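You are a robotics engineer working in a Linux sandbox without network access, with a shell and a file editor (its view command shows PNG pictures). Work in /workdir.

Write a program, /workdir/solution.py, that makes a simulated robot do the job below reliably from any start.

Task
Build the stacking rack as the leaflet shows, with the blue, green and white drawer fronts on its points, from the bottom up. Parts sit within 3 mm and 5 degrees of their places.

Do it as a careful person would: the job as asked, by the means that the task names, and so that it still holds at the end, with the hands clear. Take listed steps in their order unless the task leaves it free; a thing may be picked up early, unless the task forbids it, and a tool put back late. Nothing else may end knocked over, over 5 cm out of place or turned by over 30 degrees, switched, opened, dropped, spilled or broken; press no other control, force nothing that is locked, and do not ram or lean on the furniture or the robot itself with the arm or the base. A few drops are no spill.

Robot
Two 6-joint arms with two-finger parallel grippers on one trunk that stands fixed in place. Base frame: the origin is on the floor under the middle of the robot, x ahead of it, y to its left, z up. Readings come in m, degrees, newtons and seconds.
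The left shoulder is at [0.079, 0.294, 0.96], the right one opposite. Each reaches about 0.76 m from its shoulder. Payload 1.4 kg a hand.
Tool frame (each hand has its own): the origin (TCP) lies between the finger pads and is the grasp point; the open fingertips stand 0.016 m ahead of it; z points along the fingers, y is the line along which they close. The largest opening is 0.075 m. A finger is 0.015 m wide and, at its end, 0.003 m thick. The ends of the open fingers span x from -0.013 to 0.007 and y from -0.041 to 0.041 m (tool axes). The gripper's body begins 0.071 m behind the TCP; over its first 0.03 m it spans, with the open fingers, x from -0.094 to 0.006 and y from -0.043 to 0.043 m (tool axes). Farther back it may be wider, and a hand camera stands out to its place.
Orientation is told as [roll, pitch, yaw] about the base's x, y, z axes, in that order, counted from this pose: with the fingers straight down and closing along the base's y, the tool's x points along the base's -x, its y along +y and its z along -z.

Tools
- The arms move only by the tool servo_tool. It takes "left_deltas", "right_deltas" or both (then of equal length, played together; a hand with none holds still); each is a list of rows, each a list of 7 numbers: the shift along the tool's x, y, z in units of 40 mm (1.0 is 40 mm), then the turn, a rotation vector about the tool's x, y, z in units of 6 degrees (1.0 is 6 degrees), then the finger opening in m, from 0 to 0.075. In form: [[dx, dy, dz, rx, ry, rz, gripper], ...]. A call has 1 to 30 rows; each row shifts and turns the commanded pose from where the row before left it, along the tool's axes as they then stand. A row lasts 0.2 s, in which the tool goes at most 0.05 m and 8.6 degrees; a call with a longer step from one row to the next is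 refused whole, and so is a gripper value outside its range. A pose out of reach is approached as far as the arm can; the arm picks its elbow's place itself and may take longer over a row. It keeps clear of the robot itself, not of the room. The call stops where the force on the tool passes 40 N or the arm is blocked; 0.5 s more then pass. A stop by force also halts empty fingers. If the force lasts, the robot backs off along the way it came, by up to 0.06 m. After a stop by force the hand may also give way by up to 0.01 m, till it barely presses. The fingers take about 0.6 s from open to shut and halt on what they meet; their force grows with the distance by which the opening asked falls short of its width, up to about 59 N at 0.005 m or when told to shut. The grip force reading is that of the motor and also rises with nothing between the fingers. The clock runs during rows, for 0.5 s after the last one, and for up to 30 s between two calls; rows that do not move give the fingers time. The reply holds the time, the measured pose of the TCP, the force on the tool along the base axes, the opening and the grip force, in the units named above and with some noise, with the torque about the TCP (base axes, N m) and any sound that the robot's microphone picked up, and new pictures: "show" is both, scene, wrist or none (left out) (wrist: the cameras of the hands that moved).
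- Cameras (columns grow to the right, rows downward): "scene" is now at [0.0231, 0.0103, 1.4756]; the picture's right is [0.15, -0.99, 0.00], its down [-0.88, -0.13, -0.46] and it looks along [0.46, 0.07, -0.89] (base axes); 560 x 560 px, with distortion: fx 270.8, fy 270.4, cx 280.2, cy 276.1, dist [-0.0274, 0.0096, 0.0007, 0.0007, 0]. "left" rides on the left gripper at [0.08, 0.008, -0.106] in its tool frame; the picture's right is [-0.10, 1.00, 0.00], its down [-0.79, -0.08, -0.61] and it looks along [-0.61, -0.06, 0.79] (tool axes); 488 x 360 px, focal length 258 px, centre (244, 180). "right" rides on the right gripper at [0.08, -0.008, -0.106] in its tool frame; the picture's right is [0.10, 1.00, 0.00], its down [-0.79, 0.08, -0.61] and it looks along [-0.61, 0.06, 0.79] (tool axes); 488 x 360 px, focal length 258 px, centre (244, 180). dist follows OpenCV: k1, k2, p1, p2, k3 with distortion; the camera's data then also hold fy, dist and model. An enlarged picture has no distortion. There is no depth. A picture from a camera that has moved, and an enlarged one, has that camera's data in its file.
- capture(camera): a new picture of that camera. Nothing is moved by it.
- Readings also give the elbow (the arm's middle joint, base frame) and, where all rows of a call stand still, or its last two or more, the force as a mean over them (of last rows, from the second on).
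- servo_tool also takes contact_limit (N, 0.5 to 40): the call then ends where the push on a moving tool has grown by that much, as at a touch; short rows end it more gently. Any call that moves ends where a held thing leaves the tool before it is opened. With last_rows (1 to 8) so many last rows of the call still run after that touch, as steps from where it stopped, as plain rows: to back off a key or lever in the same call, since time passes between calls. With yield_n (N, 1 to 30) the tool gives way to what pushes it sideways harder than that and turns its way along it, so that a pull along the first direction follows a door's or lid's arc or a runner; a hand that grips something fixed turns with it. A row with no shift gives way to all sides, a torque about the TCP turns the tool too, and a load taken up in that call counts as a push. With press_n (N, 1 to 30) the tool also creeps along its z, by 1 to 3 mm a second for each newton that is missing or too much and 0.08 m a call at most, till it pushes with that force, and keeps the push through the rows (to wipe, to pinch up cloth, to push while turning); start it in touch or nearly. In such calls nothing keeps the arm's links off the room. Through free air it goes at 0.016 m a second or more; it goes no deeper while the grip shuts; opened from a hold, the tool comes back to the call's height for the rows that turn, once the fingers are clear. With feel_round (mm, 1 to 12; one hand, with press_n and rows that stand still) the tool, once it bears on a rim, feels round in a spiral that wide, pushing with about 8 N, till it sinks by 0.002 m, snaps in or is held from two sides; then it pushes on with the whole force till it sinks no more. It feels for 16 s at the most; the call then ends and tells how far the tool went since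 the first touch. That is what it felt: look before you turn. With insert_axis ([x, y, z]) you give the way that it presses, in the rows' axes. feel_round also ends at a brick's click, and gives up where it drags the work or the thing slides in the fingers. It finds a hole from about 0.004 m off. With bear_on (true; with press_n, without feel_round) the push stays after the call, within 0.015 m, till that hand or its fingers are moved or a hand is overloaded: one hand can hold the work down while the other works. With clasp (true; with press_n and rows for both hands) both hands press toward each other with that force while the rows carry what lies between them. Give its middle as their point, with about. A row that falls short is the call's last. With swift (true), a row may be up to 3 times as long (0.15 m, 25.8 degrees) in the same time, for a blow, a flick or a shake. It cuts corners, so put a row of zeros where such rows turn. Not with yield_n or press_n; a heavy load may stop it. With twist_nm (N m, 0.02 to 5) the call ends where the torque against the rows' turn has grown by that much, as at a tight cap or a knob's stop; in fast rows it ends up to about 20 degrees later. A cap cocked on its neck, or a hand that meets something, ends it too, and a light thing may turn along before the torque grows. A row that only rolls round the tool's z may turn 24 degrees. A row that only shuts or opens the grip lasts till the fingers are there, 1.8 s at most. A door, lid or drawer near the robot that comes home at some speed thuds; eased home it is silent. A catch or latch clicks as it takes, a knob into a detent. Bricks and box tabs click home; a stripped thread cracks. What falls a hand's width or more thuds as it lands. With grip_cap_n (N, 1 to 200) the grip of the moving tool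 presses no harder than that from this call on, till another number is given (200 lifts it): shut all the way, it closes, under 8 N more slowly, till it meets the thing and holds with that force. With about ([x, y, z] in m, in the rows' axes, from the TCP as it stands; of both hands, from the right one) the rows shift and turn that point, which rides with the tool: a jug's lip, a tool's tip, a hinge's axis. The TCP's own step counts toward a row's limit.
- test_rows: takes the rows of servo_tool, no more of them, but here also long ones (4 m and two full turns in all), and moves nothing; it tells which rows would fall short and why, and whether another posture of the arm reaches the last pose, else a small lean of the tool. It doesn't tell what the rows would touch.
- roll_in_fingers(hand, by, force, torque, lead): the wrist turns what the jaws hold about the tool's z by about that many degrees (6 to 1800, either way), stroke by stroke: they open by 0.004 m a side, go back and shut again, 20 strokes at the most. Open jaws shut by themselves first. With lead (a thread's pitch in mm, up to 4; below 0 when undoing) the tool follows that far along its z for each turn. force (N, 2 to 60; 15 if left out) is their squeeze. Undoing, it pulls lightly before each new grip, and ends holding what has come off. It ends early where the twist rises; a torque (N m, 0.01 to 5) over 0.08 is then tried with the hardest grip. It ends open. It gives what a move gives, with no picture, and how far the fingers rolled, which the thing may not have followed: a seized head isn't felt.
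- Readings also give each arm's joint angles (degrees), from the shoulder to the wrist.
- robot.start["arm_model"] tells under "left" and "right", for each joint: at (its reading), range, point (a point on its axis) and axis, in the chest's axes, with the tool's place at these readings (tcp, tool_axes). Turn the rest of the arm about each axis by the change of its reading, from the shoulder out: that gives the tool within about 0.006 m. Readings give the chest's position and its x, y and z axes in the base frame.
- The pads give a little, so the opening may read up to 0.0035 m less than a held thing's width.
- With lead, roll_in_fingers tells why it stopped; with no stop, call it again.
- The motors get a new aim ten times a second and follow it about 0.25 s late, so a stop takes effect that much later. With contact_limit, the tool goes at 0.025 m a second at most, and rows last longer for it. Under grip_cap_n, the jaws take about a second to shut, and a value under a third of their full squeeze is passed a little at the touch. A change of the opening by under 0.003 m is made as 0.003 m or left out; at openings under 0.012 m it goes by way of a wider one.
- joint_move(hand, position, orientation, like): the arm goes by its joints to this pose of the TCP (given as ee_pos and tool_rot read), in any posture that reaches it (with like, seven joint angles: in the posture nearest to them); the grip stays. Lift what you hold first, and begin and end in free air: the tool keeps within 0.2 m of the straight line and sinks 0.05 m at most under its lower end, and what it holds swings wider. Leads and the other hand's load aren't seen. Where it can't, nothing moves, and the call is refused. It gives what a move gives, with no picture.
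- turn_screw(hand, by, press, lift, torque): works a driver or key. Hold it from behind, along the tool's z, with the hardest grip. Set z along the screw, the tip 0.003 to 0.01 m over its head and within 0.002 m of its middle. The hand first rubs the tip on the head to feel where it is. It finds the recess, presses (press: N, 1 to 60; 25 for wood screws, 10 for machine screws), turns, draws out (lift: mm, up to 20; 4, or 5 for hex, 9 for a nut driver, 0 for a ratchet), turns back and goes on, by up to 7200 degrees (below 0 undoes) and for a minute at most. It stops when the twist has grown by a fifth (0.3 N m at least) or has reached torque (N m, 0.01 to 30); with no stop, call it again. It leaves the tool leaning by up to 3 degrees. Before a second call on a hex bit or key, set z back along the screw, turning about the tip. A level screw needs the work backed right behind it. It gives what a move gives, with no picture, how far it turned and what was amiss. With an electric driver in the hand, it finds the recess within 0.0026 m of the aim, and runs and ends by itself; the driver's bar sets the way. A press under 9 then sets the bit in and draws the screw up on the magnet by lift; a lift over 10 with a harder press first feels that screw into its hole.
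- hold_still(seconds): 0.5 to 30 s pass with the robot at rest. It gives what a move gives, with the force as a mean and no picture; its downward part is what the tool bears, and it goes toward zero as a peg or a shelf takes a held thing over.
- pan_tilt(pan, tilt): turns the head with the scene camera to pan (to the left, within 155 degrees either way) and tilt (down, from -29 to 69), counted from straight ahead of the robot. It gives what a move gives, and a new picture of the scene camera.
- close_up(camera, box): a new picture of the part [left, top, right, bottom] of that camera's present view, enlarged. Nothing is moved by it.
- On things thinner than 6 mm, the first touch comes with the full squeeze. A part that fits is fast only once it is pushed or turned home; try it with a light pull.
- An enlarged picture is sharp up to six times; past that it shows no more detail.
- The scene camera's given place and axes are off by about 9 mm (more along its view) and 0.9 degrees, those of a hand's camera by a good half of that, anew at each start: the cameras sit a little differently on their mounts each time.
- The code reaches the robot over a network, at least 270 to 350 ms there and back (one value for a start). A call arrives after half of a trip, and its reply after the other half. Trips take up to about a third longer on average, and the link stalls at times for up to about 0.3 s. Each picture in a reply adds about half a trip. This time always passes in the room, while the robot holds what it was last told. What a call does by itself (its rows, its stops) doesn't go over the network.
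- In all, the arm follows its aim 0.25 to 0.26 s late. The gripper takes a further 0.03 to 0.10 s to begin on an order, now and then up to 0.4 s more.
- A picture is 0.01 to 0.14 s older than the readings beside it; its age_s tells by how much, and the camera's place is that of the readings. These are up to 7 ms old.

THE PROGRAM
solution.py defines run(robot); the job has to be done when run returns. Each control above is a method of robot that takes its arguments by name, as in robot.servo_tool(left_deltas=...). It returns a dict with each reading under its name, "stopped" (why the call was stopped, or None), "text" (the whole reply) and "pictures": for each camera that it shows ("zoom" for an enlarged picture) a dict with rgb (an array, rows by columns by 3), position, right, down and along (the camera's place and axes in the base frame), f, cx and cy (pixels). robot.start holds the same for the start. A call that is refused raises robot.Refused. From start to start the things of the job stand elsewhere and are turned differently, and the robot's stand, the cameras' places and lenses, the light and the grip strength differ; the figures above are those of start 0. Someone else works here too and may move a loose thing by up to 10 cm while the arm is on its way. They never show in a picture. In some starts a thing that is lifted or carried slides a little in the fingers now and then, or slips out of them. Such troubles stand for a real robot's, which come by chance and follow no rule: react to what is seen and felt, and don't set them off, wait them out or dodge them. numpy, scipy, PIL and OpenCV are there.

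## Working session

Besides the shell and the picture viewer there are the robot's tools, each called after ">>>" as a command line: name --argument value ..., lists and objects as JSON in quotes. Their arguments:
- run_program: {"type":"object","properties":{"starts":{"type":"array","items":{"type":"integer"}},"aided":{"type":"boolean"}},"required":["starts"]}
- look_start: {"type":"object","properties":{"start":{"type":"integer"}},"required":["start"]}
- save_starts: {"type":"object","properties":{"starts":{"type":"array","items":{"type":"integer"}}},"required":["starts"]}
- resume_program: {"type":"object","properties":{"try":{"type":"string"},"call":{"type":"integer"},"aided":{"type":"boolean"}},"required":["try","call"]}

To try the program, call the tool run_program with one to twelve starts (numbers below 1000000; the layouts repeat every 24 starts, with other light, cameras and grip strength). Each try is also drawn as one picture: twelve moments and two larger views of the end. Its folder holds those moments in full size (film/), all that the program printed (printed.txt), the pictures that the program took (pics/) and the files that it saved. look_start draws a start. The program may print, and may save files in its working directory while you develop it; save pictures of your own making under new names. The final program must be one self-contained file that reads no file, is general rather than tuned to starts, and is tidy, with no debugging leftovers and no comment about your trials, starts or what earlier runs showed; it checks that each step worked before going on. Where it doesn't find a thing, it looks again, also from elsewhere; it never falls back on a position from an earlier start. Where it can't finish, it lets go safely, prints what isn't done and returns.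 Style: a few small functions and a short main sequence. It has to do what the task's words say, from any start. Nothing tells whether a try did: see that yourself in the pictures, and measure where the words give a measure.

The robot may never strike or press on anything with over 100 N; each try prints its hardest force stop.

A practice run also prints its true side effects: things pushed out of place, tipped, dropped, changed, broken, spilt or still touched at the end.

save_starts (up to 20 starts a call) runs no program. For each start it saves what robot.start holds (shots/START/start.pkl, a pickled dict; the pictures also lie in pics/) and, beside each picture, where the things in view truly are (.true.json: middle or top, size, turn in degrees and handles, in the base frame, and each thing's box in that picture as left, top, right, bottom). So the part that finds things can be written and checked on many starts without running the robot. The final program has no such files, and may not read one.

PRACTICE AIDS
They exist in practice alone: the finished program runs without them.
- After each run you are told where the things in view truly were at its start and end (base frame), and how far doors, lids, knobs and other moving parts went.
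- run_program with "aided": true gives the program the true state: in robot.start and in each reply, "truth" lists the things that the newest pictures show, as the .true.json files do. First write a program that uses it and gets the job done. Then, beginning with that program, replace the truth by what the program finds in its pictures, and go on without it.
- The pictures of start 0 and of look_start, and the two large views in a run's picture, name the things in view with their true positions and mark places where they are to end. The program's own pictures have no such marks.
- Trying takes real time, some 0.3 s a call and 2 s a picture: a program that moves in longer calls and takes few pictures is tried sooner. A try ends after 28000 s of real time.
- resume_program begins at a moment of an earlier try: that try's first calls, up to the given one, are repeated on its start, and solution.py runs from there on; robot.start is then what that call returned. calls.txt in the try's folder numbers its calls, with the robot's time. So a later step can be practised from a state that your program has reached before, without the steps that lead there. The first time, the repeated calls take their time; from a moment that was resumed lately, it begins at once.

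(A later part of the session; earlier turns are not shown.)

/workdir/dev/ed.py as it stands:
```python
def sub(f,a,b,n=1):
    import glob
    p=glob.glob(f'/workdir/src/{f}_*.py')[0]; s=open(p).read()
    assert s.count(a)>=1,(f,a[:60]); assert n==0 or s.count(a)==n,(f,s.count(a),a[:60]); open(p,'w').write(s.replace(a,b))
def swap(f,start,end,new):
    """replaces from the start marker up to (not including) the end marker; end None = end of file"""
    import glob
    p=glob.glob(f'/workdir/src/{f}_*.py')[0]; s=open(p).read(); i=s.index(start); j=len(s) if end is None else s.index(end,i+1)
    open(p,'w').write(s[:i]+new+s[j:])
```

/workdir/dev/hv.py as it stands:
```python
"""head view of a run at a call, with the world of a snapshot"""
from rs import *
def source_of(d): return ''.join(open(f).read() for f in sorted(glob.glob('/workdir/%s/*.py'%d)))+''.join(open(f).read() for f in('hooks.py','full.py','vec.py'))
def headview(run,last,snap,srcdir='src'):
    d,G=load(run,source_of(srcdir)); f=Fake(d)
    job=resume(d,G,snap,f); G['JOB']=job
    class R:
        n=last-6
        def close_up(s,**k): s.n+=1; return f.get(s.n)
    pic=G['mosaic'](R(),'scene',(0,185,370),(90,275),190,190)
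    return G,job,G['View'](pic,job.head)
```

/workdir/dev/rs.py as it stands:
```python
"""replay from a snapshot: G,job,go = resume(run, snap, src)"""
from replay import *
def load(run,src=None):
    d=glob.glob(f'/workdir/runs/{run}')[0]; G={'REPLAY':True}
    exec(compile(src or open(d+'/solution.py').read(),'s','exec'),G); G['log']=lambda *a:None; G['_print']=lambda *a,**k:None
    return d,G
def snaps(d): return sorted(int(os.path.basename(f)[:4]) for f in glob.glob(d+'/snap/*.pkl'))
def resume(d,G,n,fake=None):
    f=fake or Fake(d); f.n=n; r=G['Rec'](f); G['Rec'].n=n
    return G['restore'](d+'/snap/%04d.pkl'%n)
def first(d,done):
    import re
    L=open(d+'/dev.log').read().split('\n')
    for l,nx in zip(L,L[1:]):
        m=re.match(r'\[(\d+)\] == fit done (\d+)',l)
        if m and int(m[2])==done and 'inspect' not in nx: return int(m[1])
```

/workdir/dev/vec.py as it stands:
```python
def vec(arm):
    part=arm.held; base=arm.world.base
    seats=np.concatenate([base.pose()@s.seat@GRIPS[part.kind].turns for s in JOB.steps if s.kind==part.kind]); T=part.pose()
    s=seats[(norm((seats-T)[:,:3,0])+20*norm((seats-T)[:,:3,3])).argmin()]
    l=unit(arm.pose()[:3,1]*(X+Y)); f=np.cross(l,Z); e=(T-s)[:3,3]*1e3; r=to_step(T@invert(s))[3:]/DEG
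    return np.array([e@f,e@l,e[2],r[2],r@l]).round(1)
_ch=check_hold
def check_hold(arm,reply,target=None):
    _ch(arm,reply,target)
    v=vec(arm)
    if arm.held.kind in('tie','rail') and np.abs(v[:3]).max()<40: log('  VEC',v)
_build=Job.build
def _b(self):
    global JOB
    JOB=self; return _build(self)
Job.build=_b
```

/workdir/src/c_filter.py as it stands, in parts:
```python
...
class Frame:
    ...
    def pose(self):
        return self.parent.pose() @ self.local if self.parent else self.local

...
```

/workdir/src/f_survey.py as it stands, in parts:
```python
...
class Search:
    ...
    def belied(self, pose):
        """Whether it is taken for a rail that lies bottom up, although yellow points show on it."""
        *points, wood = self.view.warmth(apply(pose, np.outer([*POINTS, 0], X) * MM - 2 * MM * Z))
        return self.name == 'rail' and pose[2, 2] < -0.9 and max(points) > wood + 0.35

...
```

```bash
cd /workdir; cat src/j_job.py
```

```text
# ---------------------------------------------------------------- the job

# Postures for learning an arm's errors, and the range of those for seeking: turn aside, distance, height, pitch,
# side tilt, roll.
SIGHTS = [(0, 0.30, 0.24, 0, 0, 0), (-20, 0.38, 0.19, 10, 15, 45), (20, 0.38, 0.19, 10, -15, -45),
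          (0, 0.48, 0.17, 25, 0, 0), (0, 0.28, 0.15, 20, 0, 0)]
LOOKOUTS = (-60, 0.28, 0.22, -20, -20, -115), (60, 0.62, 0.34, 35, 20, 115)
SURE, LIKELY = 0.7, 0.55    # the share of a part's edges that has to match for it to be in its place
HANDY = 1.2                 # the cost of the hardest seat, up to which the base stands well


class Job:
    """Decides what to do next. Each move's method does one thing, and gives True once nothing is left to do."""

    def __init__(self, robot):
        self.robot, self.world, self.head = robot, World(), None
        self.arms = [Arm(robot, self.world, side) for side in ('left', 'right')]
        self.base, self.site = self.world.base, None
        self.groups = leaflet()
        self.steps = list(dict.fromkeys(step for group in self.groups for step in group))
        self.random, self.failed, self.failures, self.sought = np.random.default_rng(0), False, 0, 0

    # Looking

    def park(self, *but):
        for arm in self.arms:
            if arm not in but and np.abs(arm.q - arm.home).max() > 8 * DEG:
                arm.travel(arm.home)

    def head_view(self):
        self.park()
        picture = mosaic(self.robot, 'scene', (0, 185, 370), (90, 275), 190, 190)
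        self.head = self.head or Frame(self.world.belief, None, camera_pose(picture), spread(9, 9, 15, 1, 1, 1))
        return View(picture, self.head)

    def proof(self):
        """The weight of evidence that a find needs; after failures, less will do."""
        return 12 - 3 * self.failures

    def survey(self, fitted=()):
        """Checks the loose and some fitted parts with the head, and seeks those that are not in their places."""
        world, view = self.world, self.head_view()
        latest = [part for part in fitted if part.kind in ('front', fitted[-1].kind)]
        doubts = {part: part.doubt(4 * UNSURE) for part in world.loose() if part.parent is self.base}
        doubts.update({part: part.doubt(RAISED) for part in latest if not part.slides()})
        shares = world.observe(view, doubts=doubts, limit=2)
        if min(shares.get(self.base, 1), np.median([shares[part] for part in shares if part.step] or 1)) < SURE:
            detect_rack(world, view)
            shares = world.observe(view, doubts=doubts, limit=2)
        shares.update({part: 0 for part in world.loose() if world.mirage(part.pose())})
        demands = {**dict.fromkeys(fitted, LIKELY), **dict.fromkeys((*world.loose(), *latest), SURE)}
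        unsure = [part for part, demand in demands.items() if shares.get(part, 1) < demand]
        for part in unsure:
            part.found = False
        detect(world, view, self.proof(), rivals=shares)
        for part in unsure:
            part.found = part.found or shares[part] > LIKELY
            part.step = part.step if part.found else None
        for part in world.parts:
            part.misses = 0
        if len(world.missing()) > self.sought:
            self.seek()
        self.sought = len(world.missing())

    def posture(self, arm, ahead, distance, height, pitch, tilt, roll):
        """A pose of the tool over the table, from which to look at it."""
        return (shift(*arm.linkage.hub[:2], self.world.table.pose()[2, 3] + height) @ turn(2, ahead * DEG)
                @ shift(distance) @ turn(1, np.pi - pitch * DEG) @ turn(0, tilt * DEG) @ turn(2, roll * DEG))

    def prepare(self):
        """Maps the table, and looks at the parts from several postures, which tells the arms' and cameras' errors."""
        world = self.world
        self.robot.pan_tilt(pan=12, tilt=57)
        view = self.head_view()
        take_stock(world, view, [name for name in LOOKS if name != 'post'])
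        if not world.known():
            raise Trouble('no parts are to be seen')
        for _ in range(3):
            map_table(world, view)
            take_stock(world, view, LOOKS)
        for arm in self.arms[::-1]:
            places = np.array([part.pose()[:2, 3] for part in world.known()]) - arm.linkage.hub[:2]
            ahead = bearing((places / norm(places)[:, None] ** 4).sum(0)) / DEG
            for aside, *posture in SIGHTS:
                with contextlib.suppress(Trouble):
                    self.park(arm)
                    arm.look(approach(arm, self.posture(arm, ahead + aside, *posture), 0), limit=0.7)
        if world.missing():
            self.seek()
            map_table(world, self.head_view())
        return True

    def lookouts(self, spots):
        """Places from which a hand's camera can look: the arm, the tool's pose, and which of the spots show."""
        solids = self.world.solids()
        for arm in self.arms:
            tools = self.posture(arm, *self.random.uniform(*LOOKOUTS, (800, 6)).T)
            for tool in tools[arm.room(arm.joints(tools)) > 6 * DEG]:
                if self.world.clearance(arm.balls(arm.joints(tool), arm.width), solids).min() > 0.025:
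                    eye = tool @ arm.camera.local
                    x, y, z = apply(invert(eye), spots).T
                    fingers = np.clip(1.3 * np.abs(x) - 0.36 * z, -0.14 * z, 0.48 * z)
                    shown = (np.abs(x) < 0.85 * z) & (-0.62 * z < y) & (y < fingers)
                    shown &= norm(spots - eye[:3, 3]) < 1.8 * (eye[2, 3] - spots[:, 2])
                    shown[shown] = ~solids.hide(eye[:3, 3], spots[shown])
                    yield arm, tool, shown

    def seek(self):
        """Looks for the missing parts with the hands' cameras: first near their last places, where the head can't."""
        world = self.world
        spots = GRID[::6, ::6][world.inland[::6, ::6] > 0]
        spots = np.c_[spots, np.full(len(spots), world.table.pose()[2, 3] + 10 * MM)]
        hopes = 0.02 + sum(np.exp(-norm(spots[:, :2] - part.pose()[:2, 3]) / 0.12) for part in world.missing())
        hopes *= 1 + 6 * world.solids().hide(self.head.pose()[:3, 3], spots)
        lookouts = list(self.lookouts(spots))
        for _ in range(12):
            if lookouts and world.missing():
                arm, tool, shown = lookouts.pop(np.argmax([hopes @ shown for _, _, shown in lookouts]))
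                with contextlib.suppress(Trouble):
                    self.park(arm)
                    approach(arm, tool, 0)
                    view = View(mosaic(self.robot, arm.side, (0, 240), (0, 130), 248, 183), arm.camera)
                    world.observe(view, arm.fingers(), limit=0.7)
                    detect(world, view, self.proof(), arm.fingers())
                    hopes[shown] *= 0.25

    # Weighing the choices

    def scene(self, part, keep=()):
        """Everything but the part; loose parts can be put aside unless they are to be kept."""
        movable = self.world.loose(part, *keep)
        return Scene(self.world, [other.planned() for other in self.world.known(part, *movable)], movable)

    def rack_pose(self):
        return self.base.pose() if self.site is None else self.site

    def rack(self, last):
        """The rack as it will stand when that step's turn has come."""
        pose, earlier = self.rack_pose(), self.steps[:self.steps.index(last)]
        return [(self.base.shape, pose), *((SHAPES[step.kind], pose @ step.seat) for step in earlier)]

    def last_step(self, part):
        return [step for step in self.steps if step.name == part.name][-1]

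    def picks(self, part, scene, grips=None):
        """The costs of taking the part; after failures they are shuffled a little, so that other ways get tried."""
        costs = grip_costs(self.arms, grips or grips_for(part), part.pose(), scene, taking=True)
        return costs + 0.6 * min(self.failures, 4) * self.random.random(costs.shape)

    def seat_costs(self, step, scene):
        grips, descent = GRIPS[step.kind], step.descent
        return grip_costs(self.arms, grips, shift(z=descent.drop) @ self.rack_pose() @ step.aim, scene,
                          useful=[np.where(grips.blind, np.inf, 0)] * 2, rise=descent.rise, gape=descent.gape)

    def next_use(self, part, step):
        """How the part will be taken up for the step: the grips, their costs at the seat, and the rack by then.

        A grip that will not do there costs one more laying down, which gets dearer each time.
        """
        seats = self.seat_costs(step, Scene(self.world, self.rack(step))).min(1, keepdims=True)
        again = np.minimum(seats.min(2, keepdims=True), TIGHT) + RELAY * (1 + part.laid)
        return GRIPS[step.kind], np.minimum(seats, again), self.rack(step)

    def find_spot(self, part, grips, picks, avoid=NO_BALLS, use=None):
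        """The best place on the table for the part: the cost of getting it there and onward, the pose, the hold."""
        next_grips, next_costs, rack = use or self.next_use(part, self.last_step(part))
        others = [other.placed() for other in self.world.known(part)]
        now, later = Scene(self.world, others), Scene(self.world, others + rack)

        def onward(spot, scene):
            if spot[2, 2] < 0.5:
                return grip_costs(self.arms, FALLEN[part.kind], spot, scene, taking=True) + RELAY
            return grip_costs(self.arms, next_grips, spot, scene, taking=True) + next_costs

        def costs(spot, tilt, now=None, later=None):
            there = picks + grip_costs(self.arms, grips, spot @ tilt, now, useful=picks.min(1)).min(-2, keepdims=True)
            return there + onward(spot, later).min() if np.isfinite(there.min()) else there

        best = np.inf, None, None
        for let, rest in grips.rests or LEVEL:
            tilt = invert(rest) @ let
            spots, gaps = free_spots(self.world, part.shape, rest, later.fixed, avoid, self.random)
            risks = 3 * np.exp(-gaps / 0.015) + 2 * np.exp(-self.world.inland[cells(spots[:, :3, 3])] / 0.04)
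            rough = risks + [costs(spot, tilt).min() for spot in spots]
            for i in np.argsort(rough)[:60]:
                if rough[i] < best[0] - 0.4:
                    hold = Hold(self.arms, grips, costs(spots[i], tilt, now, later) + risks[i])
                    best = min(best, (hold.cost, spots[i] @ tilt, hold), key=lambda option: option[0])
        return best

    def ways_to_pull(self, rail, scene):
        """Ways in which the rail can be pulled toward an arm: cost, arm, point, way, and the ground that it sweeps."""
        for arm, point in itertools.product(self.arms, np.outer(POINTS, X[:2]) * MM):
            out = (rail.pose() @ shift(*point))[:2, 3] - arm.linkage.hub[:2]
            for aside, length in itertools.product(range(-90, 91, 30), (0.05, 0.1, 0.16)) if norm(out) < 0.85 else ():
                way = -length * turn(2, bearing(out) + aside * DEG)[:3, 0]
                poses = np.array([trail(rail.pose(), point, way, slowness)[2::2] for slowness in (0.11, 0.3)])
                swept = ground(rail.shape, poses.reshape(-1, 4, 4), 10 * MM)
                cost = scene.ground_cost(swept) + 5 * length + abs(aside) / 90
                if np.isfinite(cost):
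                    cost += np.mean([min(grip_costs(self.arms, GRIPS['rail'], pose, scene, True).min(), 3 * ASIDE)
                                     for pose in poses[:, -1]])
                    yield cost, arm, point, way, swept

    def plan_pull(self, rail, scene):
        """The best way to rake a rail into reach with a tie."""
        best = Pull(np.inf)
        if rail.kind != 'rail' or rail.tipped():
            return best
        ways = sorted(self.ways_to_pull(rail, scene), key=lambda option: option[0])
        for tie in (part for part in self.world.loose() if part.kind == 'tie'):
            around = self.scene(tie, [rail])
            picks, relay = self.picks(tie, around, RAKES), self.picks(tie, around).min() + RELAY
            rest = Scene(self.world, scene.placed, [part for part in scene.movable if part is not tie])
            for cost, arm, point, way, swept in ways:
                ahead = bearing((rail.pose() @ shift(*point))[:2, 3] - arm.linkage.hub[:2])
                promising = cost + min(picks.min(), relay) < best.cost
                for heading in ahead + np.array([0, -25, 25]) * DEG if promising else ():
                    ties = shift(*np.outer(way, np.linspace(0, 1, 5))) @ hook_pose(rail.pose(), point, heading)
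                    held = place_balls(ties, tie.shape.ground + [0, 0, 0, 3 * MM]).reshape(-1, 4)
                    hooks = grip_costs(self.arms, RAKES, ties, rest)[:, :, :1].max(0)
                    hooks[1 - self.arms.index(arm)] = np.inf
                    hold = Hold(self.arms, RAKES, hooks + np.minimum(picks, relay) + cost + rest.ground_cost(held))
                    if hold.cost < best.cost:
                        use = None if (hooks + picks).min() <= hooks.min() + relay else (RAKES, hooks, [])
                        space = np.r_[swept, held, hold.space(ties @ hold.turn)]
                        best = Pull(hold.cost, rail, point, heading, way, tie, hold, space, use)
        return best

    def plan_site(self):
        """The best way to pull the base by a pin to where its seats are in easy reach: cost, path, hold, space."""
        start, scene, grips = self.base.pose(), self.scene(self.base), GRIPS['base']
        ways = np.outer(np.geomspace(0.03, 0.3, 10), turn(2, np.arange(0, 360, 15) * DEG)[:, :3, 0]).reshape(-1, 3)
        picks, best = self.picks(self.base, scene), (np.inf,)
        for pin in np.array(PINS) * MM:
            at_pin = np.where(norm((grips.turns[:, None] @ grips.poses)[..., :2, 3] - pin) < MM, picks, np.inf)
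            paths = trail(start, pin, ways, 0.22)
            costs = np.array([scene.ground_cost(ground(self.base.shape, path[1:], 14 * MM)) for path in paths]) / 2
            free = np.isfinite(costs)
            sites = self.site_costs(paths[free, -2:]).max(1)
            costs[free] += 8 * norm(ways[free]) + 2 * sites + 2 * (sites > HANDY)
            for i in np.argsort(costs)[:30]:
                if costs[i] + at_pin.min() < best[0] - 0.2:
                    along = grip_costs(self.arms, grips, paths[i, 2::3], scene, useful=at_pin.min(1)).max(0)
                    hold = Hold(self.arms, grips, costs[i] + at_pin + along)
                    if hold.cost < best[0]:
                        space = np.r_[hold.space(paths[i]), ground(self.base.shape, paths[i, 1:], 14 * MM)]
                        best = hold.cost, paths[i], hold, space
        return best

    def site_costs(self, sites):
        """How awkward the hardest top seat is, for each pose of the base; failing all else, nearer is better."""
        worst = 0
        for step in self.steps[-5:]:
            grips = GRIPS[step.kind]
            easy = np.where((grips.costs < 1.5) & ~grips.blind, 0, np.inf)
            costs = grip_costs(self.arms[:1], grips, sites @ step.aim, useful=[easy], rise=step.descent.above + 8 * MM)
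            worst = np.maximum(worst, (costs + grips.costs).min((-3, -2, -1)))
        return np.minimum(worst, 15 * norm(sites[..., :2, 3] - self.arms[0].linkage.hub[:2]))

    # Moves

    def clear(self, scene, space, keep, avoid=NO_BALLS):
        """Puts aside one of the parts that stand in the space. Gives True if there was none."""
        blockers = scene.blockers(space)
        if blockers:
            part = min(blockers, key=lambda part: self.picks(part, self.scene(part, keep)).min())
            self.put_aside(part, keep, np.r_[avoid, space])
        return not blockers

    def put_aside(self, part, keep=(), avoid=NO_BALLS, use=None):
        scene = self.scene(part, keep)
        picks = self.picks(part, scene)
        if not np.isfinite(picks.min()):
            return self.free([part], keep, avoid)
        cost, spot, hold = self.find_spot(part, grips_for(part), picks, avoid, use)
        if not np.isfinite(cost):
            raise Trouble(f'there is no room to put the {part.name} aside')
        if self.clear(scene, hold.entry_space(part.pose()), (*keep, part), avoid):
            self.park(hold.arm)
            take(hold, part)
            set_down(hold.arm, spot)

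    def lay_down(self, arm, avoid=NO_BALLS):
        """Puts what the arm holds on the best free spot; aslant, if it has turned too far in the fingers."""
        part, rests = arm.held, arm.grips.rests
        row = invert(part.local), np.eye(4)[None], arm.width, arm.width, 0.0, False
        picks = np.where([[[other is arm]] for other in self.arms], 0, np.inf)
        for slant in np.array([0, 8, -8, 16, -16]) * DEG:
            aslant = [(slanted(part.shape, let, slant * part.local[1, :3]), rest) for let, rest in rests or LEVEL]
            as_held = Grips(part.kind, len(arm.grips.turns), [row], aslant if slant else rests)
            cost, spot, _ = self.find_spot(part, as_held, picks, avoid)
            if np.isfinite(cost):
                arm.grips = as_held
                return set_down(arm, spot)
        raise Trouble(f'there is no room to put the {part.name} down')

    def free(self, parts, keep=(), avoid=NO_BALLS):
        """Works on one of some parts that cannot be gripped as they lie. On the rack, the front may have to go."""
        plate, group = self.world.plate(), next(group for group in self.groups if not all(map(Step.done, group)))
        if plate.step in group and any(part.parent is self.base for part in parts):
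            plate.step = None
            return
        plan = min((self.plan_pull(part, self.scene(part, keep)) for part in parts), key=lambda plan: plan.cost)
        if not np.isfinite(plan.cost):
            for part in parts:
                part.found = False
            raise Trouble(f'a {parts[0].name} is out of reach')
        self.rake(plan, (*keep, plan.rail), avoid)

    def rake(self, plan, keep, avoid):
        """Pulls a rail nearer with a tie for a hook, once the tie lies right and nothing is in the way."""
        arm, tie = plan.hold.arm, plan.tie
        if plan.use:
            return self.put_aside(tie, keep, np.r_[avoid, plan.space], plan.use)
        if self.clear(self.scene(tie, keep), np.r_[plan.space, plan.hold.entry_space(tie.pose())], (*keep, tie), avoid):
            self.park(arm)
            take(plan.hold, tie)
            tow(arm, plan.rail, plan.point, plan.heading, plan.way)
            self.lay_down(arm, np.r_[avoid, plan.space])
            plan.rail.misses = 2

    def move_base(self):
        """Slides the base to where the arm reaches all of its seats."""
        self.site = None
        if not self.base.found:
            self.seek()
        if not self.base.found:
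            raise Trouble('the base is not to be seen')
        if self.site_costs(self.base.pose()) < HANDY + 0.3:
            return True
        plan = self.plan_site()
        if not np.isfinite(plan[0]):
            raise Trouble('the base cannot be brought into reach')
        _, path, hold, space = plan
        self.site = path[-1]
        if self.clear(self.scene(self.base), space, ()):
            self.park(hold.arm)
            drag(hold, self.base, path)

    def last_scene(self, part):
        return Scene(self.world, self.rack(self.last_step(part)))

    def hemmed(self, part):
        """Whether the rack will make the part hard to grip by the time of its last turn."""
        return grip_costs(self.arms, GRIPS[part.kind], part.pose(), self.last_scene(part), taking=True).min() > TIGHT

    def rescue(self):
        """Moves a part away that the growing rack would cut off."""
        for part in self.world.loose():
            if not part.laid and self.hemmed(part) and self.plan_pull(part, self.last_scene(part)).cost > 2 * ASIDE:
                return self.put_aside(part)
        return True

    def fit(self, group):
        """Works toward the farthest step of the first kind that is left. Parts that rest on a gap have to go."""
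        left = [step for step in group if not step.done()]
        if not left:
            return self.inspect(group)
        left = [step for step in left if step.kind == left[0].kind]
        for step in group if left[0].kind not in ('front', group[-1].kind) else ():
            if step.kind == group[-1].kind and step.done():
                step.part.step = None
        if group[0].kind == 'front' and group[0].done() and not self.sits(group[0]):
            self.inspect(group[:1])
            return False
        if any(self.settle(part, step) for step in left for part in self.world.loose() if part.name == step.name):
            return False
        step = max(left, key=lambda step: norm((self.base.pose() @ step.seat)[:2, 3] - self.arms[0].linkage.hub[:2]))
        strays = [part for part in self.world.loose() if part.parent is self.base or part.tipped()]
        for part in strays:
            if part.name != step.name:
                return self.put_aside(part)
        stock = strays or [part for part in self.world.loose() if part.name == step.name]
        if not stock:
            self.seek()
            raise Trouble(f'a {step.name} was not to be seen')
        return self.fetch(step, stock)

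    def option(self, step, part):
        """What it costs to use the part for the step: the cost, the part, its scene, two holds, and the mere pick."""
        grips, scene = GRIPS[step.kind], self.scene(part)
        picks, seats = self.picks(part, scene, grips), self.seat_costs(step, scene)
        if not np.isfinite(seats.min()):
            raise Trouble(f'the seat for a {step.name} is out of reach')
        hold = Hold(self.arms, grips, picks + seats.min(1, keepdims=True))
        pick = (self.picks(part, scene) if part.tipped() else picks).min()
        cost = min(hold.cost, pick + RELAY) - 2 * self.hemmed(part)
        return cost, part, scene, hold, Hold(self.arms, grips, hold.only(seats)), pick

    def fetch(self, step, stock):
        """Brings the handiest part of the stock to the step's seat, or does what has to come before that."""
        options = [self.option(step, part) for part in stock]
        cost, part, scene, hold, seated, pick = min(options, key=lambda option: option[0])
        if not np.isfinite(cost):
            return self.free(stock)
        if hold.cost > pick + RELAY:
            return self.put_aside(part, use=self.next_use(part, step))
        seat = shift(z=step.descent.drop) @ self.base.pose() @ step.aim
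        space = np.r_[hold.entry_space(part.pose()), seated.space(seat, step.descent.gape),
                      ground(part.shape, seat[None], 0)]
        if self.clear(scene, space, (part,)):
            self.park(hold.arm)
            take(hold, part)
            self.mount(hold.arm, step)

    def mount(self, arm, step):
        """Puts the held part on the rack."""
        part = arm.held
        descent = DESCENTS['covered'] if self.world.covered(part) else step.descent
        self.world.belief.loosen(self.base, spread(0.4, 0.4, 0, 0, 0, 0.15))
        met = put(arm, self.base, step.aim, descent)
        release(arm, self.base, step.seat @ invert(step.aim) @ met, descent)
        step.tries, step.presses = step.tries + 1, 0
        if not self.accept(part, step):
            raise Trouble(f'the {part.name} does not sit right')
        self.failures = 0

    def nearest_seat(self, part, step):
        seats = self.base.pose() @ step.seat @ GRIPS[step.kind].turns
        return seats[norm((seats - part.pose())[:, :3, 0]).argmin()]

    def accept(self, part, step):
        """Counts the part as fitted if it sits right."""
        seat = self.nearest_seat(part, step)
        aside, height = misfit(part, seat)
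        if aside < 5 * MM and -6 * MM < height < 2.5 * MM and not part.tipped():
            step.part, part.step = part, step
            if step.descent.pinned:
                part.attach(self.base, seat, PINNED, seat)
        return step.done()

    def settle(self, part, step):
        """Attends to a loose part on the step's pins that sits right after all or needs a push. Gives True if so."""
        if not (step.descent.pinned and part.parent is self.base and not step.done()):
            return False
        if self.accept(part, step):
            return True
        seat = self.nearest_seat(part, step)
        aside, height = misfit(part, seat)
        if part.kind == 'post' or step.presses > 1 or aside > 3 * MM or not 0 < height < step.descent.threading[1]:
            return False
        hold = Hold(self.arms, PRESSES, self.picks(part, self.scene(part, self.world.parts), PRESSES))
        step.presses += 1
        if np.isfinite(hold.cost):
            self.park(hold.arm)
            press(hold, part, seat)
        return True

    def sits(self, step):
        """Whether the step's part is measured to be in its seat; the demand is eased with each try, and under rails."""
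        if not step.done():
            return False
        eased = 0.3 * step.tries + self.world.covered(step.part)
        return step.offset() < (2 + step.tries if step.descent.pinned else min(1.5 + eased, 2.7)) * MM

    def inspect(self, group):
        """Measures the group's parts with the head. One that is off its seat counts as loose again."""
        for step in group:
            self.world.belief.loosen(step.part, RESTING * (step.kind == 'front'))
        self.survey([step.part for step in group])
        for step in group:
            if not self.sits(step):
                step.part.step, step.tries = None, step.tries + step.descent.pinned
        return all(step.done() for step in group)

    def recover(self):
        """Frees the hands after a move that failed."""
        for arm in self.arms:
            if arm.held:
                arm.grip(0.0)
            if arm.held and arm.width < 5 * MM:
                arm.held.attach(self.world.table, arm.held.pose(), UNPLACED, np.eye(4))
                arm.held.found, arm.held = False, None
            if arm.held and self.world.covered(arm.held):
                let_go(arm)
            if np.abs(arm.q - arm.home).max() > 8 * DEG:
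                arm.rise(0.04)
            if arm.held:
                self.lay_down(arm)

    def repeat(self, move, *arguments):
        """Makes the move until nothing is left for it to do; after a failure it frees the hands and looks again."""
        self.failures = 0
        for _ in range(40):
            try:
                if self.failed:
                    self.recover()
                if self.head and (self.failed or any(part.lost() for part in self.world.parts)):
                    self.survey()
                self.failed = False
                if move(*arguments):
                    return
            except (Trouble, self.robot.Refused, np.linalg.LinAlgError) as trouble:
                print(f'Trouble: {trouble}.')
                self.failed, self.failures = True, self.failures + 1
                if self.failures > 10:
                    break
        raise Trouble('the work makes no headway')

    def build(self):
        if not any(step.done() for step in self.steps):
            self.repeat(self.move_base)
        for group in self.groups:
            if not all(step.done() for step in group):
                if group is not self.groups[0]:
                    with contextlib.suppress(Trouble):
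                        self.repeat(self.rescue)
                self.repeat(self.fit, group)

    def finish(self):
        """Frees the hands, draws them back, and tells what is not done."""
        if any(arm.held for arm in self.arms):
            with contextlib.suppress(Trouble, self.robot.Refused):
                self.recover()
        with contextlib.suppress(Trouble, self.robot.Refused):
            for arm in self.arms:
                if arm.held:
                    let_go(arm)
            self.park()
        left = [step.name for step in self.steps if not step.done()]
        print('Not fitted: ' + ', '.join(left) + '.' if left else 'The rack is built.')


def run(robot):
    job = Job(robot)
    try:
        job.repeat(job.prepare)
        job.build()
    except Trouble as trouble:
        print(f'Giving up: {trouble}.')
    finally:
        job.finish()
```

```bash
cd /workdir/dev; cat t27.py; cat t34.py; cat res.py; cat sm.sh; cat lg.sh
```

```text
"""detect a part in a recorded head view: RUN last snap tag"""
from hv import *
import time
G,job,view=headview(sys.argv[1],int(sys.argv[2]),int(sys.argv[3])); w=job.world
G['log']=lambda *x:print(*[str(y)[:150] for y in x])
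part=next(p for p in w.parts if G['tag'](p)==sys.argv[4]); part.found=False; w.vacant=[]
t=time.time(); s=G['Search'](w,view,part.name)
for level in w.levels():
    for seen in s.sightings(level,part.pose()): print(level,seen.pose[:3,3].round(3),round(np.degrees(np.arccos(seen.pose[2,2]))),'%.2f %.0f'%(seen.share,seen.weight))
print(time.time()-t)
"""all head-view adoptions in runs: redo detection with the present source, against the next truth"""
from hv import *
import re,glob,os,pickle,multiprocessing as mp
def one(c):
    run,n,snap,tg,old=c
    try:
        G,job,view=headview(run,n,snap); w=job.world; G['log']=lambda *x:0
        part=next(p for p in w.parts if G['tag'](p)==tg); part.found=False; w.vacant=[]; part.step=None
        s=G['Search'](w,view,part.name)
        f=[x for level in w.levels() for x in s.sightings(level,part.pose()) if x.weight>12]
        if not f: return run,n,old,'-> NONE'
        x=max(f,key=lambda x:x.rank)
        t=round(np.degrees(np.arccos(x.pose[2,2].clip(-1,1)))); o=np.array(old.split('[')[1].split(']')[0].split(),float)
        if abs(t-int(old.split()[-1]))<20 and np.abs(o-x.pose[:3,3]).max()<0.02: return ()
        return run,n,old,'->','%.2f/%.0f'%(x.share,x.weight),'table' if x.on_table else 'lean',x.pose[:3,3].round(3),t
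    except Exception as e: return ()
cases=[]
for d in sorted(sum((glob.glob('/workdir/runs/'+a) for a in sys.argv[1:]),[])):
    L=open(d+'/dev.log').read().split('\n'); sn=sorted(int(x[:4]) for x in os.listdir(d+'/snap'))
    for i,l in enumerate(L):
        m=re.match(r'\[(\d+)\] >> ADOPT (\w+) (\S+/(\d+) .*)',l)
        if m and int(m[4])>14 and re.search(r'cam0\.[012]mm/0\.0[0-3]',L[i-1]) and int(m[1])>sn[0]:
            n=int(m[1]); cases.append((os.path.basename(d),n,max(s for s in sn if s<n),m[2],m[2]+' '+re.sub(' +',' ',m[3])))
print(len(cases))
with mp.Pool(6) as p:
    for r in p.imap(one,cases):
        if r: print(*r)
RESUME='/workdir/runs/055_start417/snap/0388.pkl'
def PRELUDE(job):
    globals()['JOB']=job
#!/bin/bash
# short story of runs
for d in /workdir/runs/$1; do echo "=== $(basename $d)"; python3 - $d <<'P'
import sys,re
out=[];n=0
for l in open(sys.argv[1]+'/dev.log'):
    m=re.match(r'\[(\d+)\] (.*)',l)
    if not m: continue
    n,t=m.groups(); w=t.split()
    if w[:2]==['>>','clasp']: out.append('\n'*0+'[%s]%s:%s%s'%(n,w[2][0].upper(),w[3],'s'*int(w[7])))
    elif w[:2]==['>>','put']: out.append('>'); tries=0
    elif w[:1]==['misfit']: out[-1]+='.'; last=w[1]+'/'+w[2]
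    elif w[:2] in(['>>','drag'],['>>','pull'],['>>','tow'],['>>','press'],['>>','topple']): out.append('[%s]'%n+t[3:].upper().split('T=')[0])
    elif w[:2]==['>>','ADOPT']: out.append('<%s>'%re.sub(r' +',' ',t[9:]))
    elif 'test drop' in t: pass
    elif w[:1]==['!!']: out.append('[%s]'%n+t.replace('Trouble: ','').replace('the ','')[:90])
    elif w[:2]==['FRONT','head']: out.append('{%s}'%t[11:].replace('  ',' ').replace('[ ','['))
    elif w[:2] in(['==','seek'],['>>','detect_rack']) or w[0]=='MISSING': out.append('[%s]'%n+t[:40])
    elif w[:2]==['==','survey']: out.append('S')
    elif w[0] in('STOP/SOUND','END','FINAL'): out.append('[%s]'%n+t[:24]+'..'+t[45:90] if w[0]!='END' else t)
print(' '.join(out))
P
done
#!/bin/bash
# lg.sh RUN from to [width]: compact log
awk -F'[][]' -v a=$2 -v b=$3 '$2>=a && $2<=b' /workdir/runs/$1/dev.log | sed 's/inhand/ih/; s/  */ /g' | cut -c1-${4:-150}
```

```bash
cd /workdir/dev; cat > /tmp/e.py <<'E'
from ed import *
sub('f',"return self.name == 'rail' and pose[2, 2] < -0.9 and","return self.name == 'rail' and pose[2, 2] < -0.5 and")
E
PYTHONPATH=. python3 /tmp/e.py; cat hv.py; ls /workdir/runs/047_start398/snap | tr '\n' ' '; echo; ls /workdir/runs/047_start389/snap | tr '\n' ' '; ls /workdir/runs/047_start397/snap | tr '\n' ' '; grep ADOPT /workdir/runs/047_start3{89,97,98}/dev.log | cut -c1-170
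```

```text
"""head view of a run at a call, with the world of a snapshot"""
from rs import *
def source_of(d): return ''.join(open(f).read() for f in sorted(glob.glob('/workdir/%s/*.py'%d)))+''.join(open(f).read() for f in('hooks.py','full.py','vec.py'))
def headview(run,last,snap,srcdir='src'):
    d,G=load(run,source_of(srcdir)); f=Fake(d)
    job=resume(d,G,snap,f); G['JOB']=job
    class R:
        n=last-6
        def close_up(s,**k): s.n+=1; return f.get(s.n)
    pic=G['mosaic'](R(),'scene',(0,185,370),(90,275),190,190)
    return G,job,G['View'](pic,job.head)
0030.pkl 0044.pkl 0078.pkl 0096.pkl 0115.pkl 0130.pkl 0154.pkl 0175.pkl 0192.pkl 0199.pkl 0213.pkl 0220.pkl 0241.pkl 0257.pkl 0272.pkl 0292.pkl 0308.pkl 0329.pkl 0337.pkl 0354.pkl 0383.pkl 0391.pkl 0409.pkl 0416.pkl 0433.pkl 0459.pkl 0540.pkl 0548.pkl 0564.pkl 0576.pkl 0589.pkl 0602.pkl 0612.pkl 0622.pkl 0632.pkl 
0030.pkl 0044.pkl 0077.pkl 0096.pkl 0114.pkl 0130.pkl 0137.pkl 0155.pkl 0173.pkl 0183.pkl 0193.pkl 0203.pkl 0218.pkl 0232.pkl 0259.pkl 0266.pkl 0281.pkl 0301.pkl 0318.pkl 0337.pkl 0352.pkl 0367.pkl 0374.pkl 0395.pkl 0412.pkl 0429.pkl 0436.pkl 0451.pkl 0458.pkl 0479.pkl 0494.pkl 0519.pkl 0535.pkl 0552.pkl 0567.pkl 0583.pkl 0599.pkl 0606.pkl 0624.pkl 0655.pkl 0675.pkl 0691.pkl 0721.pkl 0737.pkl 0744.pkl 0750.pkl 0756.pkl 0762.pkl 0768.pkl 0774.pkl 0780.pkl 0786.pkl 0792.pkl 0798.pkl 0804.pkl 0810.pkl 0825.pkl 0832.pkl 0838.pkl 0844.pkl 0850.pkl 0856.pkl 0862.pkl 0868.pkl 0874.pkl 0880.pkl 0886.pkl 0892.pkl 0898.pkl 0916.pkl 0924.pkl 0930.pkl 0936.pkl 0942.pkl 0948.pkl 0954.pkl 0960.pkl 0966.pkl 0972.pkl 0978.pkl 0030.pkl 0041.pkl 0056.pkl 0071.pkl 0104.pkl 0126.pkl 0156.pkl 0174.pkl 0204.pkl 0218.pkl 0228.pkl 0249.pkl 0266.pkl 0286.pkl 0308.pkl 0327.pkl 0350.pkl 0372.pkl 0390.pkl 0400.pkl 0423.pkl 0439.pkl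 0446.pkl 0462.pkl 0469.pkl 0485.pkl 0502.pkl 0519.pkl 0536.pkl 0543.pkl 0549.pkl 0570.pkl 0593.pkl 0610.pkl 0637.pkl 0644.pkl 0658.pkl 0665.pkl 0682.pkl 0696.pkl 0713.pkl 0729.pkl 0737.pkl 0756.pkl 0783.pkl 0802.pkl 0819.pkl 0826.pkl 0844.pkl 0860.pkl 0876.pkl 0883.pkl 0902.pkl 0920.pkl 0939.pkl 0954.pkl 0973.pkl 0986.pkl 0998.pkl 1008.pkl 1022.pkl 1035.pkl 1096.pkl 1135.pkl 1178.pkl 1297.pkl /workdir/runs/047_start389/dev.log:[96] >> ADOPT ra10 0.91/53 lean [0.46 0.13 0.75] tilt 31
/workdir/runs/047_start389/dev.log:[155] >> ADOPT bl1 0.96/51 lean [0.57 0.58 0.75] tilt 2
/workdir/runs/047_start389/dev.log:[155] >> ADOPT gr2 0.97/48 table [0.66 0.64 0.74] tilt 0
/workdir/runs/047_start389/dev.log:[203] >> ADOPT bl1 0.95/50 lean [0.56 0.58 0.76] tilt 2
/workdir/runs/047_start389/dev.log:[301] >> ADOPT po12 0.81/26 table [0.47 0.01 0.75] tilt 90
/workdir/runs/047_start389/dev.log:[337] >> ADOPT po18 0.77/20 table [ 0.49 -0.03  0.75] tilt 90
/workdir/runs/047_start389/dev.log:[395] >> ADOPT ra7 0.88/33 flat [0.54 0.44 0.8 ] tilt 0
/workdir/runs/047_start389/dev.log:[479] >> ADOPT po16 0.94/20 lean [0.61 0.28 0.75] tilt 77
/workdir/runs/047_start389/dev.log:[519] >> ADOPT po16 0.79/24 table [0.54 0.03 0.74] tilt 0
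/workdir/runs/047_start389/dev.log:[624] >> ADOPT ti4 0.85/59 table [0.58 0.18 0.74] tilt 0
/workdir/runs/047_start389/dev.log:[675] >> ADOPT ra6 0.94/60 table [0.68 0.1  0.74] tilt 0
/workdir/runs/047_start397/dev.log:[41] >> ADOPT ti5 0.90/62 table [0.34 0.27 0.74] tilt 0
/workdir/runs/047_start397/dev.log:[126] >> ADOPT ra11 0.86/36 lean [0.53 0.36 0.75] tilt 51
/workdir/runs/047_start397/dev.log:[174] >> ADOPT ti5 0.93/69 table [0.43 0.7  0.74] tilt 0
/workdir/runs/047_start397/dev.log:[204] >> ADOPT ra11 0.97/24 table [0.53 0.37 0.75] tilt 138
/workdir/runs/047_start397/dev.log:[220] >> ADOPT ra11 0.97/28 table [0.54 0.37 0.75] tilt 90
/workdir/runs/047_start397/dev.log:[249] >> ADOPT ra11 0.92/43 table [0.58 0.42 0.74] tilt 0
/workdir/runs/047_start397/dev.log:[286] >> ADOPT ra9 0.89/54 table [0.3  0.16 0.75] tilt 90
/workdir/runs/047_start397/dev.log:[308] >> ADOPT ra9 0.89/63 table [0.58 0.39 0.74] tilt 0
/workdir/runs/047_start397/dev.log:[327] >> ADOPT ra9 0.97/54 lean [0.46 0.18 0.77] tilt 140
/workdir/runs/047_start397/dev.log:[350] >> ADOPT ra9 0.96/53 lean [0.59 0.41 0.76] tilt 174
/workdir/runs/047_start397/dev.log:[372] >> ADOPT ra9 0.90/66 table [0.58 0.38 0.74] tilt 0
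/workdir/runs/047_start397/dev.log:[390] >> ADOPT ra9 0.88/13 lean [0.33 0.19 0.77] tilt 117
/workdir/runs/047_start397/dev.log:[392] >> ADOPT ra9 0.76/5 lean [0.34 0.2  0.79] tilt 166
/workdir/runs/047_start397/dev.log:[400] >> ADOPT ra9 0.77/16 lean [0.37 0.22 0.78] tilt 174
/workdir/runs/047_start397/dev.log:[423] >> ADOPT ra9 0.91/68 table [0.61 0.36 0.74] tilt 0
/workdir/runs/047_start397/dev.log:[570] >> ADOPT ra9 0.93/47 flat [0.44 0.27 0.81] tilt 90
/workdir/runs/047_start397/dev.log:[593] >> ADOPT ra9 0.87/58 table [0.49 0.02 0.74] tilt 0
/workdir/runs/047_start397/dev.log:[756] >> ADOPT ra8 0.94/45 table [0.7  0.01 0.74] tilt 0
/workdir/runs/047_start397/dev.log:[783] >> ADOPT ra8 0.84/51 table [0.57 0.37 0.74] tilt 0
/workdir/runs/047_start397/dev.log:[844] >> ADOPT wh3 0.99/34 lean [0.4  0.45 0.75] tilt 6
/workdir/runs/047_start397/dev.log:[860] >> ADOPT wh3 0.99/55 lean [0.39 0.45 0.75] tilt 6
/workdir/runs/047_start397/dev.log:[902] >> ADOPT ti4 0.89/60 table [0.49 0.12 0.74] tilt 0
/workdir/runs/047_start397/dev.log:[920] >> ADOPT ti4 0.90/62 table [0.49 0.12 0.74] tilt 0
/workdir/runs/047_start397/dev.log:[939] >> ADOPT ti5 0.91/70 table [0.51 0.54 0.74] tilt 0
/workdir/runs/047_start397/dev.log:[973] >> ADOPT ti4 0.87/12 lean [0.36 0.16 0.96] tilt 78
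/workdir/runs/047_start397/dev.log:[986] >> ADOPT ti4 0.89/12 lean [0.36 0.16 0.97] tilt 99
/workdir/runs/047_start397/dev.log:[1000] >> ADOPT ti4 0.88/8 lean [0.36 0.16 0.96] tilt 101
/workdir/runs/047_start397/dev.log:[1008] >> ADOPT ti4 0.89/13 lean [0.36 0.16 0.96] tilt 78
/workdir/runs/047_start397/dev.log:[1022] >> ADOPT ti4 0.84/10 lean [0.36 0.16 0.96] tilt 78
/workdir/runs/047_start397/dev.log:[1035] >> ADOPT ti4 0.88/9 lean [0.35 0.16 0.96] tilt 87
/workdir/runs/047_start397/dev.log:[1096] >> ADOPT ti4 0.68/2 lean [0.36 0.13 0.94] tilt 27
/workdir/runs/047_start397/dev.log:[1135] >> ADOPT ti4 0.68/1 lean [0.36 0.17 0.96] tilt 41
/workdir/runs/047_start397/dev.log:[1178] >> ADOPT ti4 0.99/13 table [0.35 0.35 0.75] tilt 90
/workdir/runs/047_start398/dev.log:[115] >> ADOPT ra8 0.89/27 lean [0.24 0.   0.76] tilt 176
/workdir/runs/047_start398/dev.log:[154] >> ADOPT ra8 0.94/51 lean [ 0.59 -0.31  0.77] tilt 171
/workdir/runs/047_start398/dev.log:[175] >> ADOPT ra8 0.94/60 table [ 0.55 -0.32  0.74] tilt 0
/workdir/runs/047_start398/dev.log:[241] >> ADOPT ra9 0.87/57 table [0.51 0.01 0.74] tilt 0
/workdir/runs/047_start398/dev.log:[241] >> ADOPT po12 0.76/19 table [ 0.47 -0.04  0.75] tilt 90
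/workdir/runs/047_start398/dev.log:[292] >> ADOPT po14 0.75/18 table [ 0.47 -0.07  0.74] tilt 0
/workdir/runs/047_start398/dev.log:[459] >> ADOPT po19 0.91/19 lean [0.59 0.27 0.75] tilt 91
/workdir/runs/047_start398/dev.log:[540] >> ADOPT po19 0.70/8 table [0.33 0.83 0.75] tilt 90
/workdir/runs/047_start398/dev.log:[548] >> ADOPT po19 0.74/6 lean [0.55 0.25 0.91] tilt 91
/workdir/runs/047_start398/dev.log:[589] >> ADOPT po19 0.79/9 lean [0.55 0.25 0.91] tilt 94
/workdir/runs/047_start398/dev.log:[602] >> ADOPT po19 0.69/3 lean [0.56 0.15 0.91] tilt 82
/workdir/runs/047_start398/dev.log:[632] >> ADOPT po19 0.65/4 table [0.64 0.29 0.75] tilt 90
```

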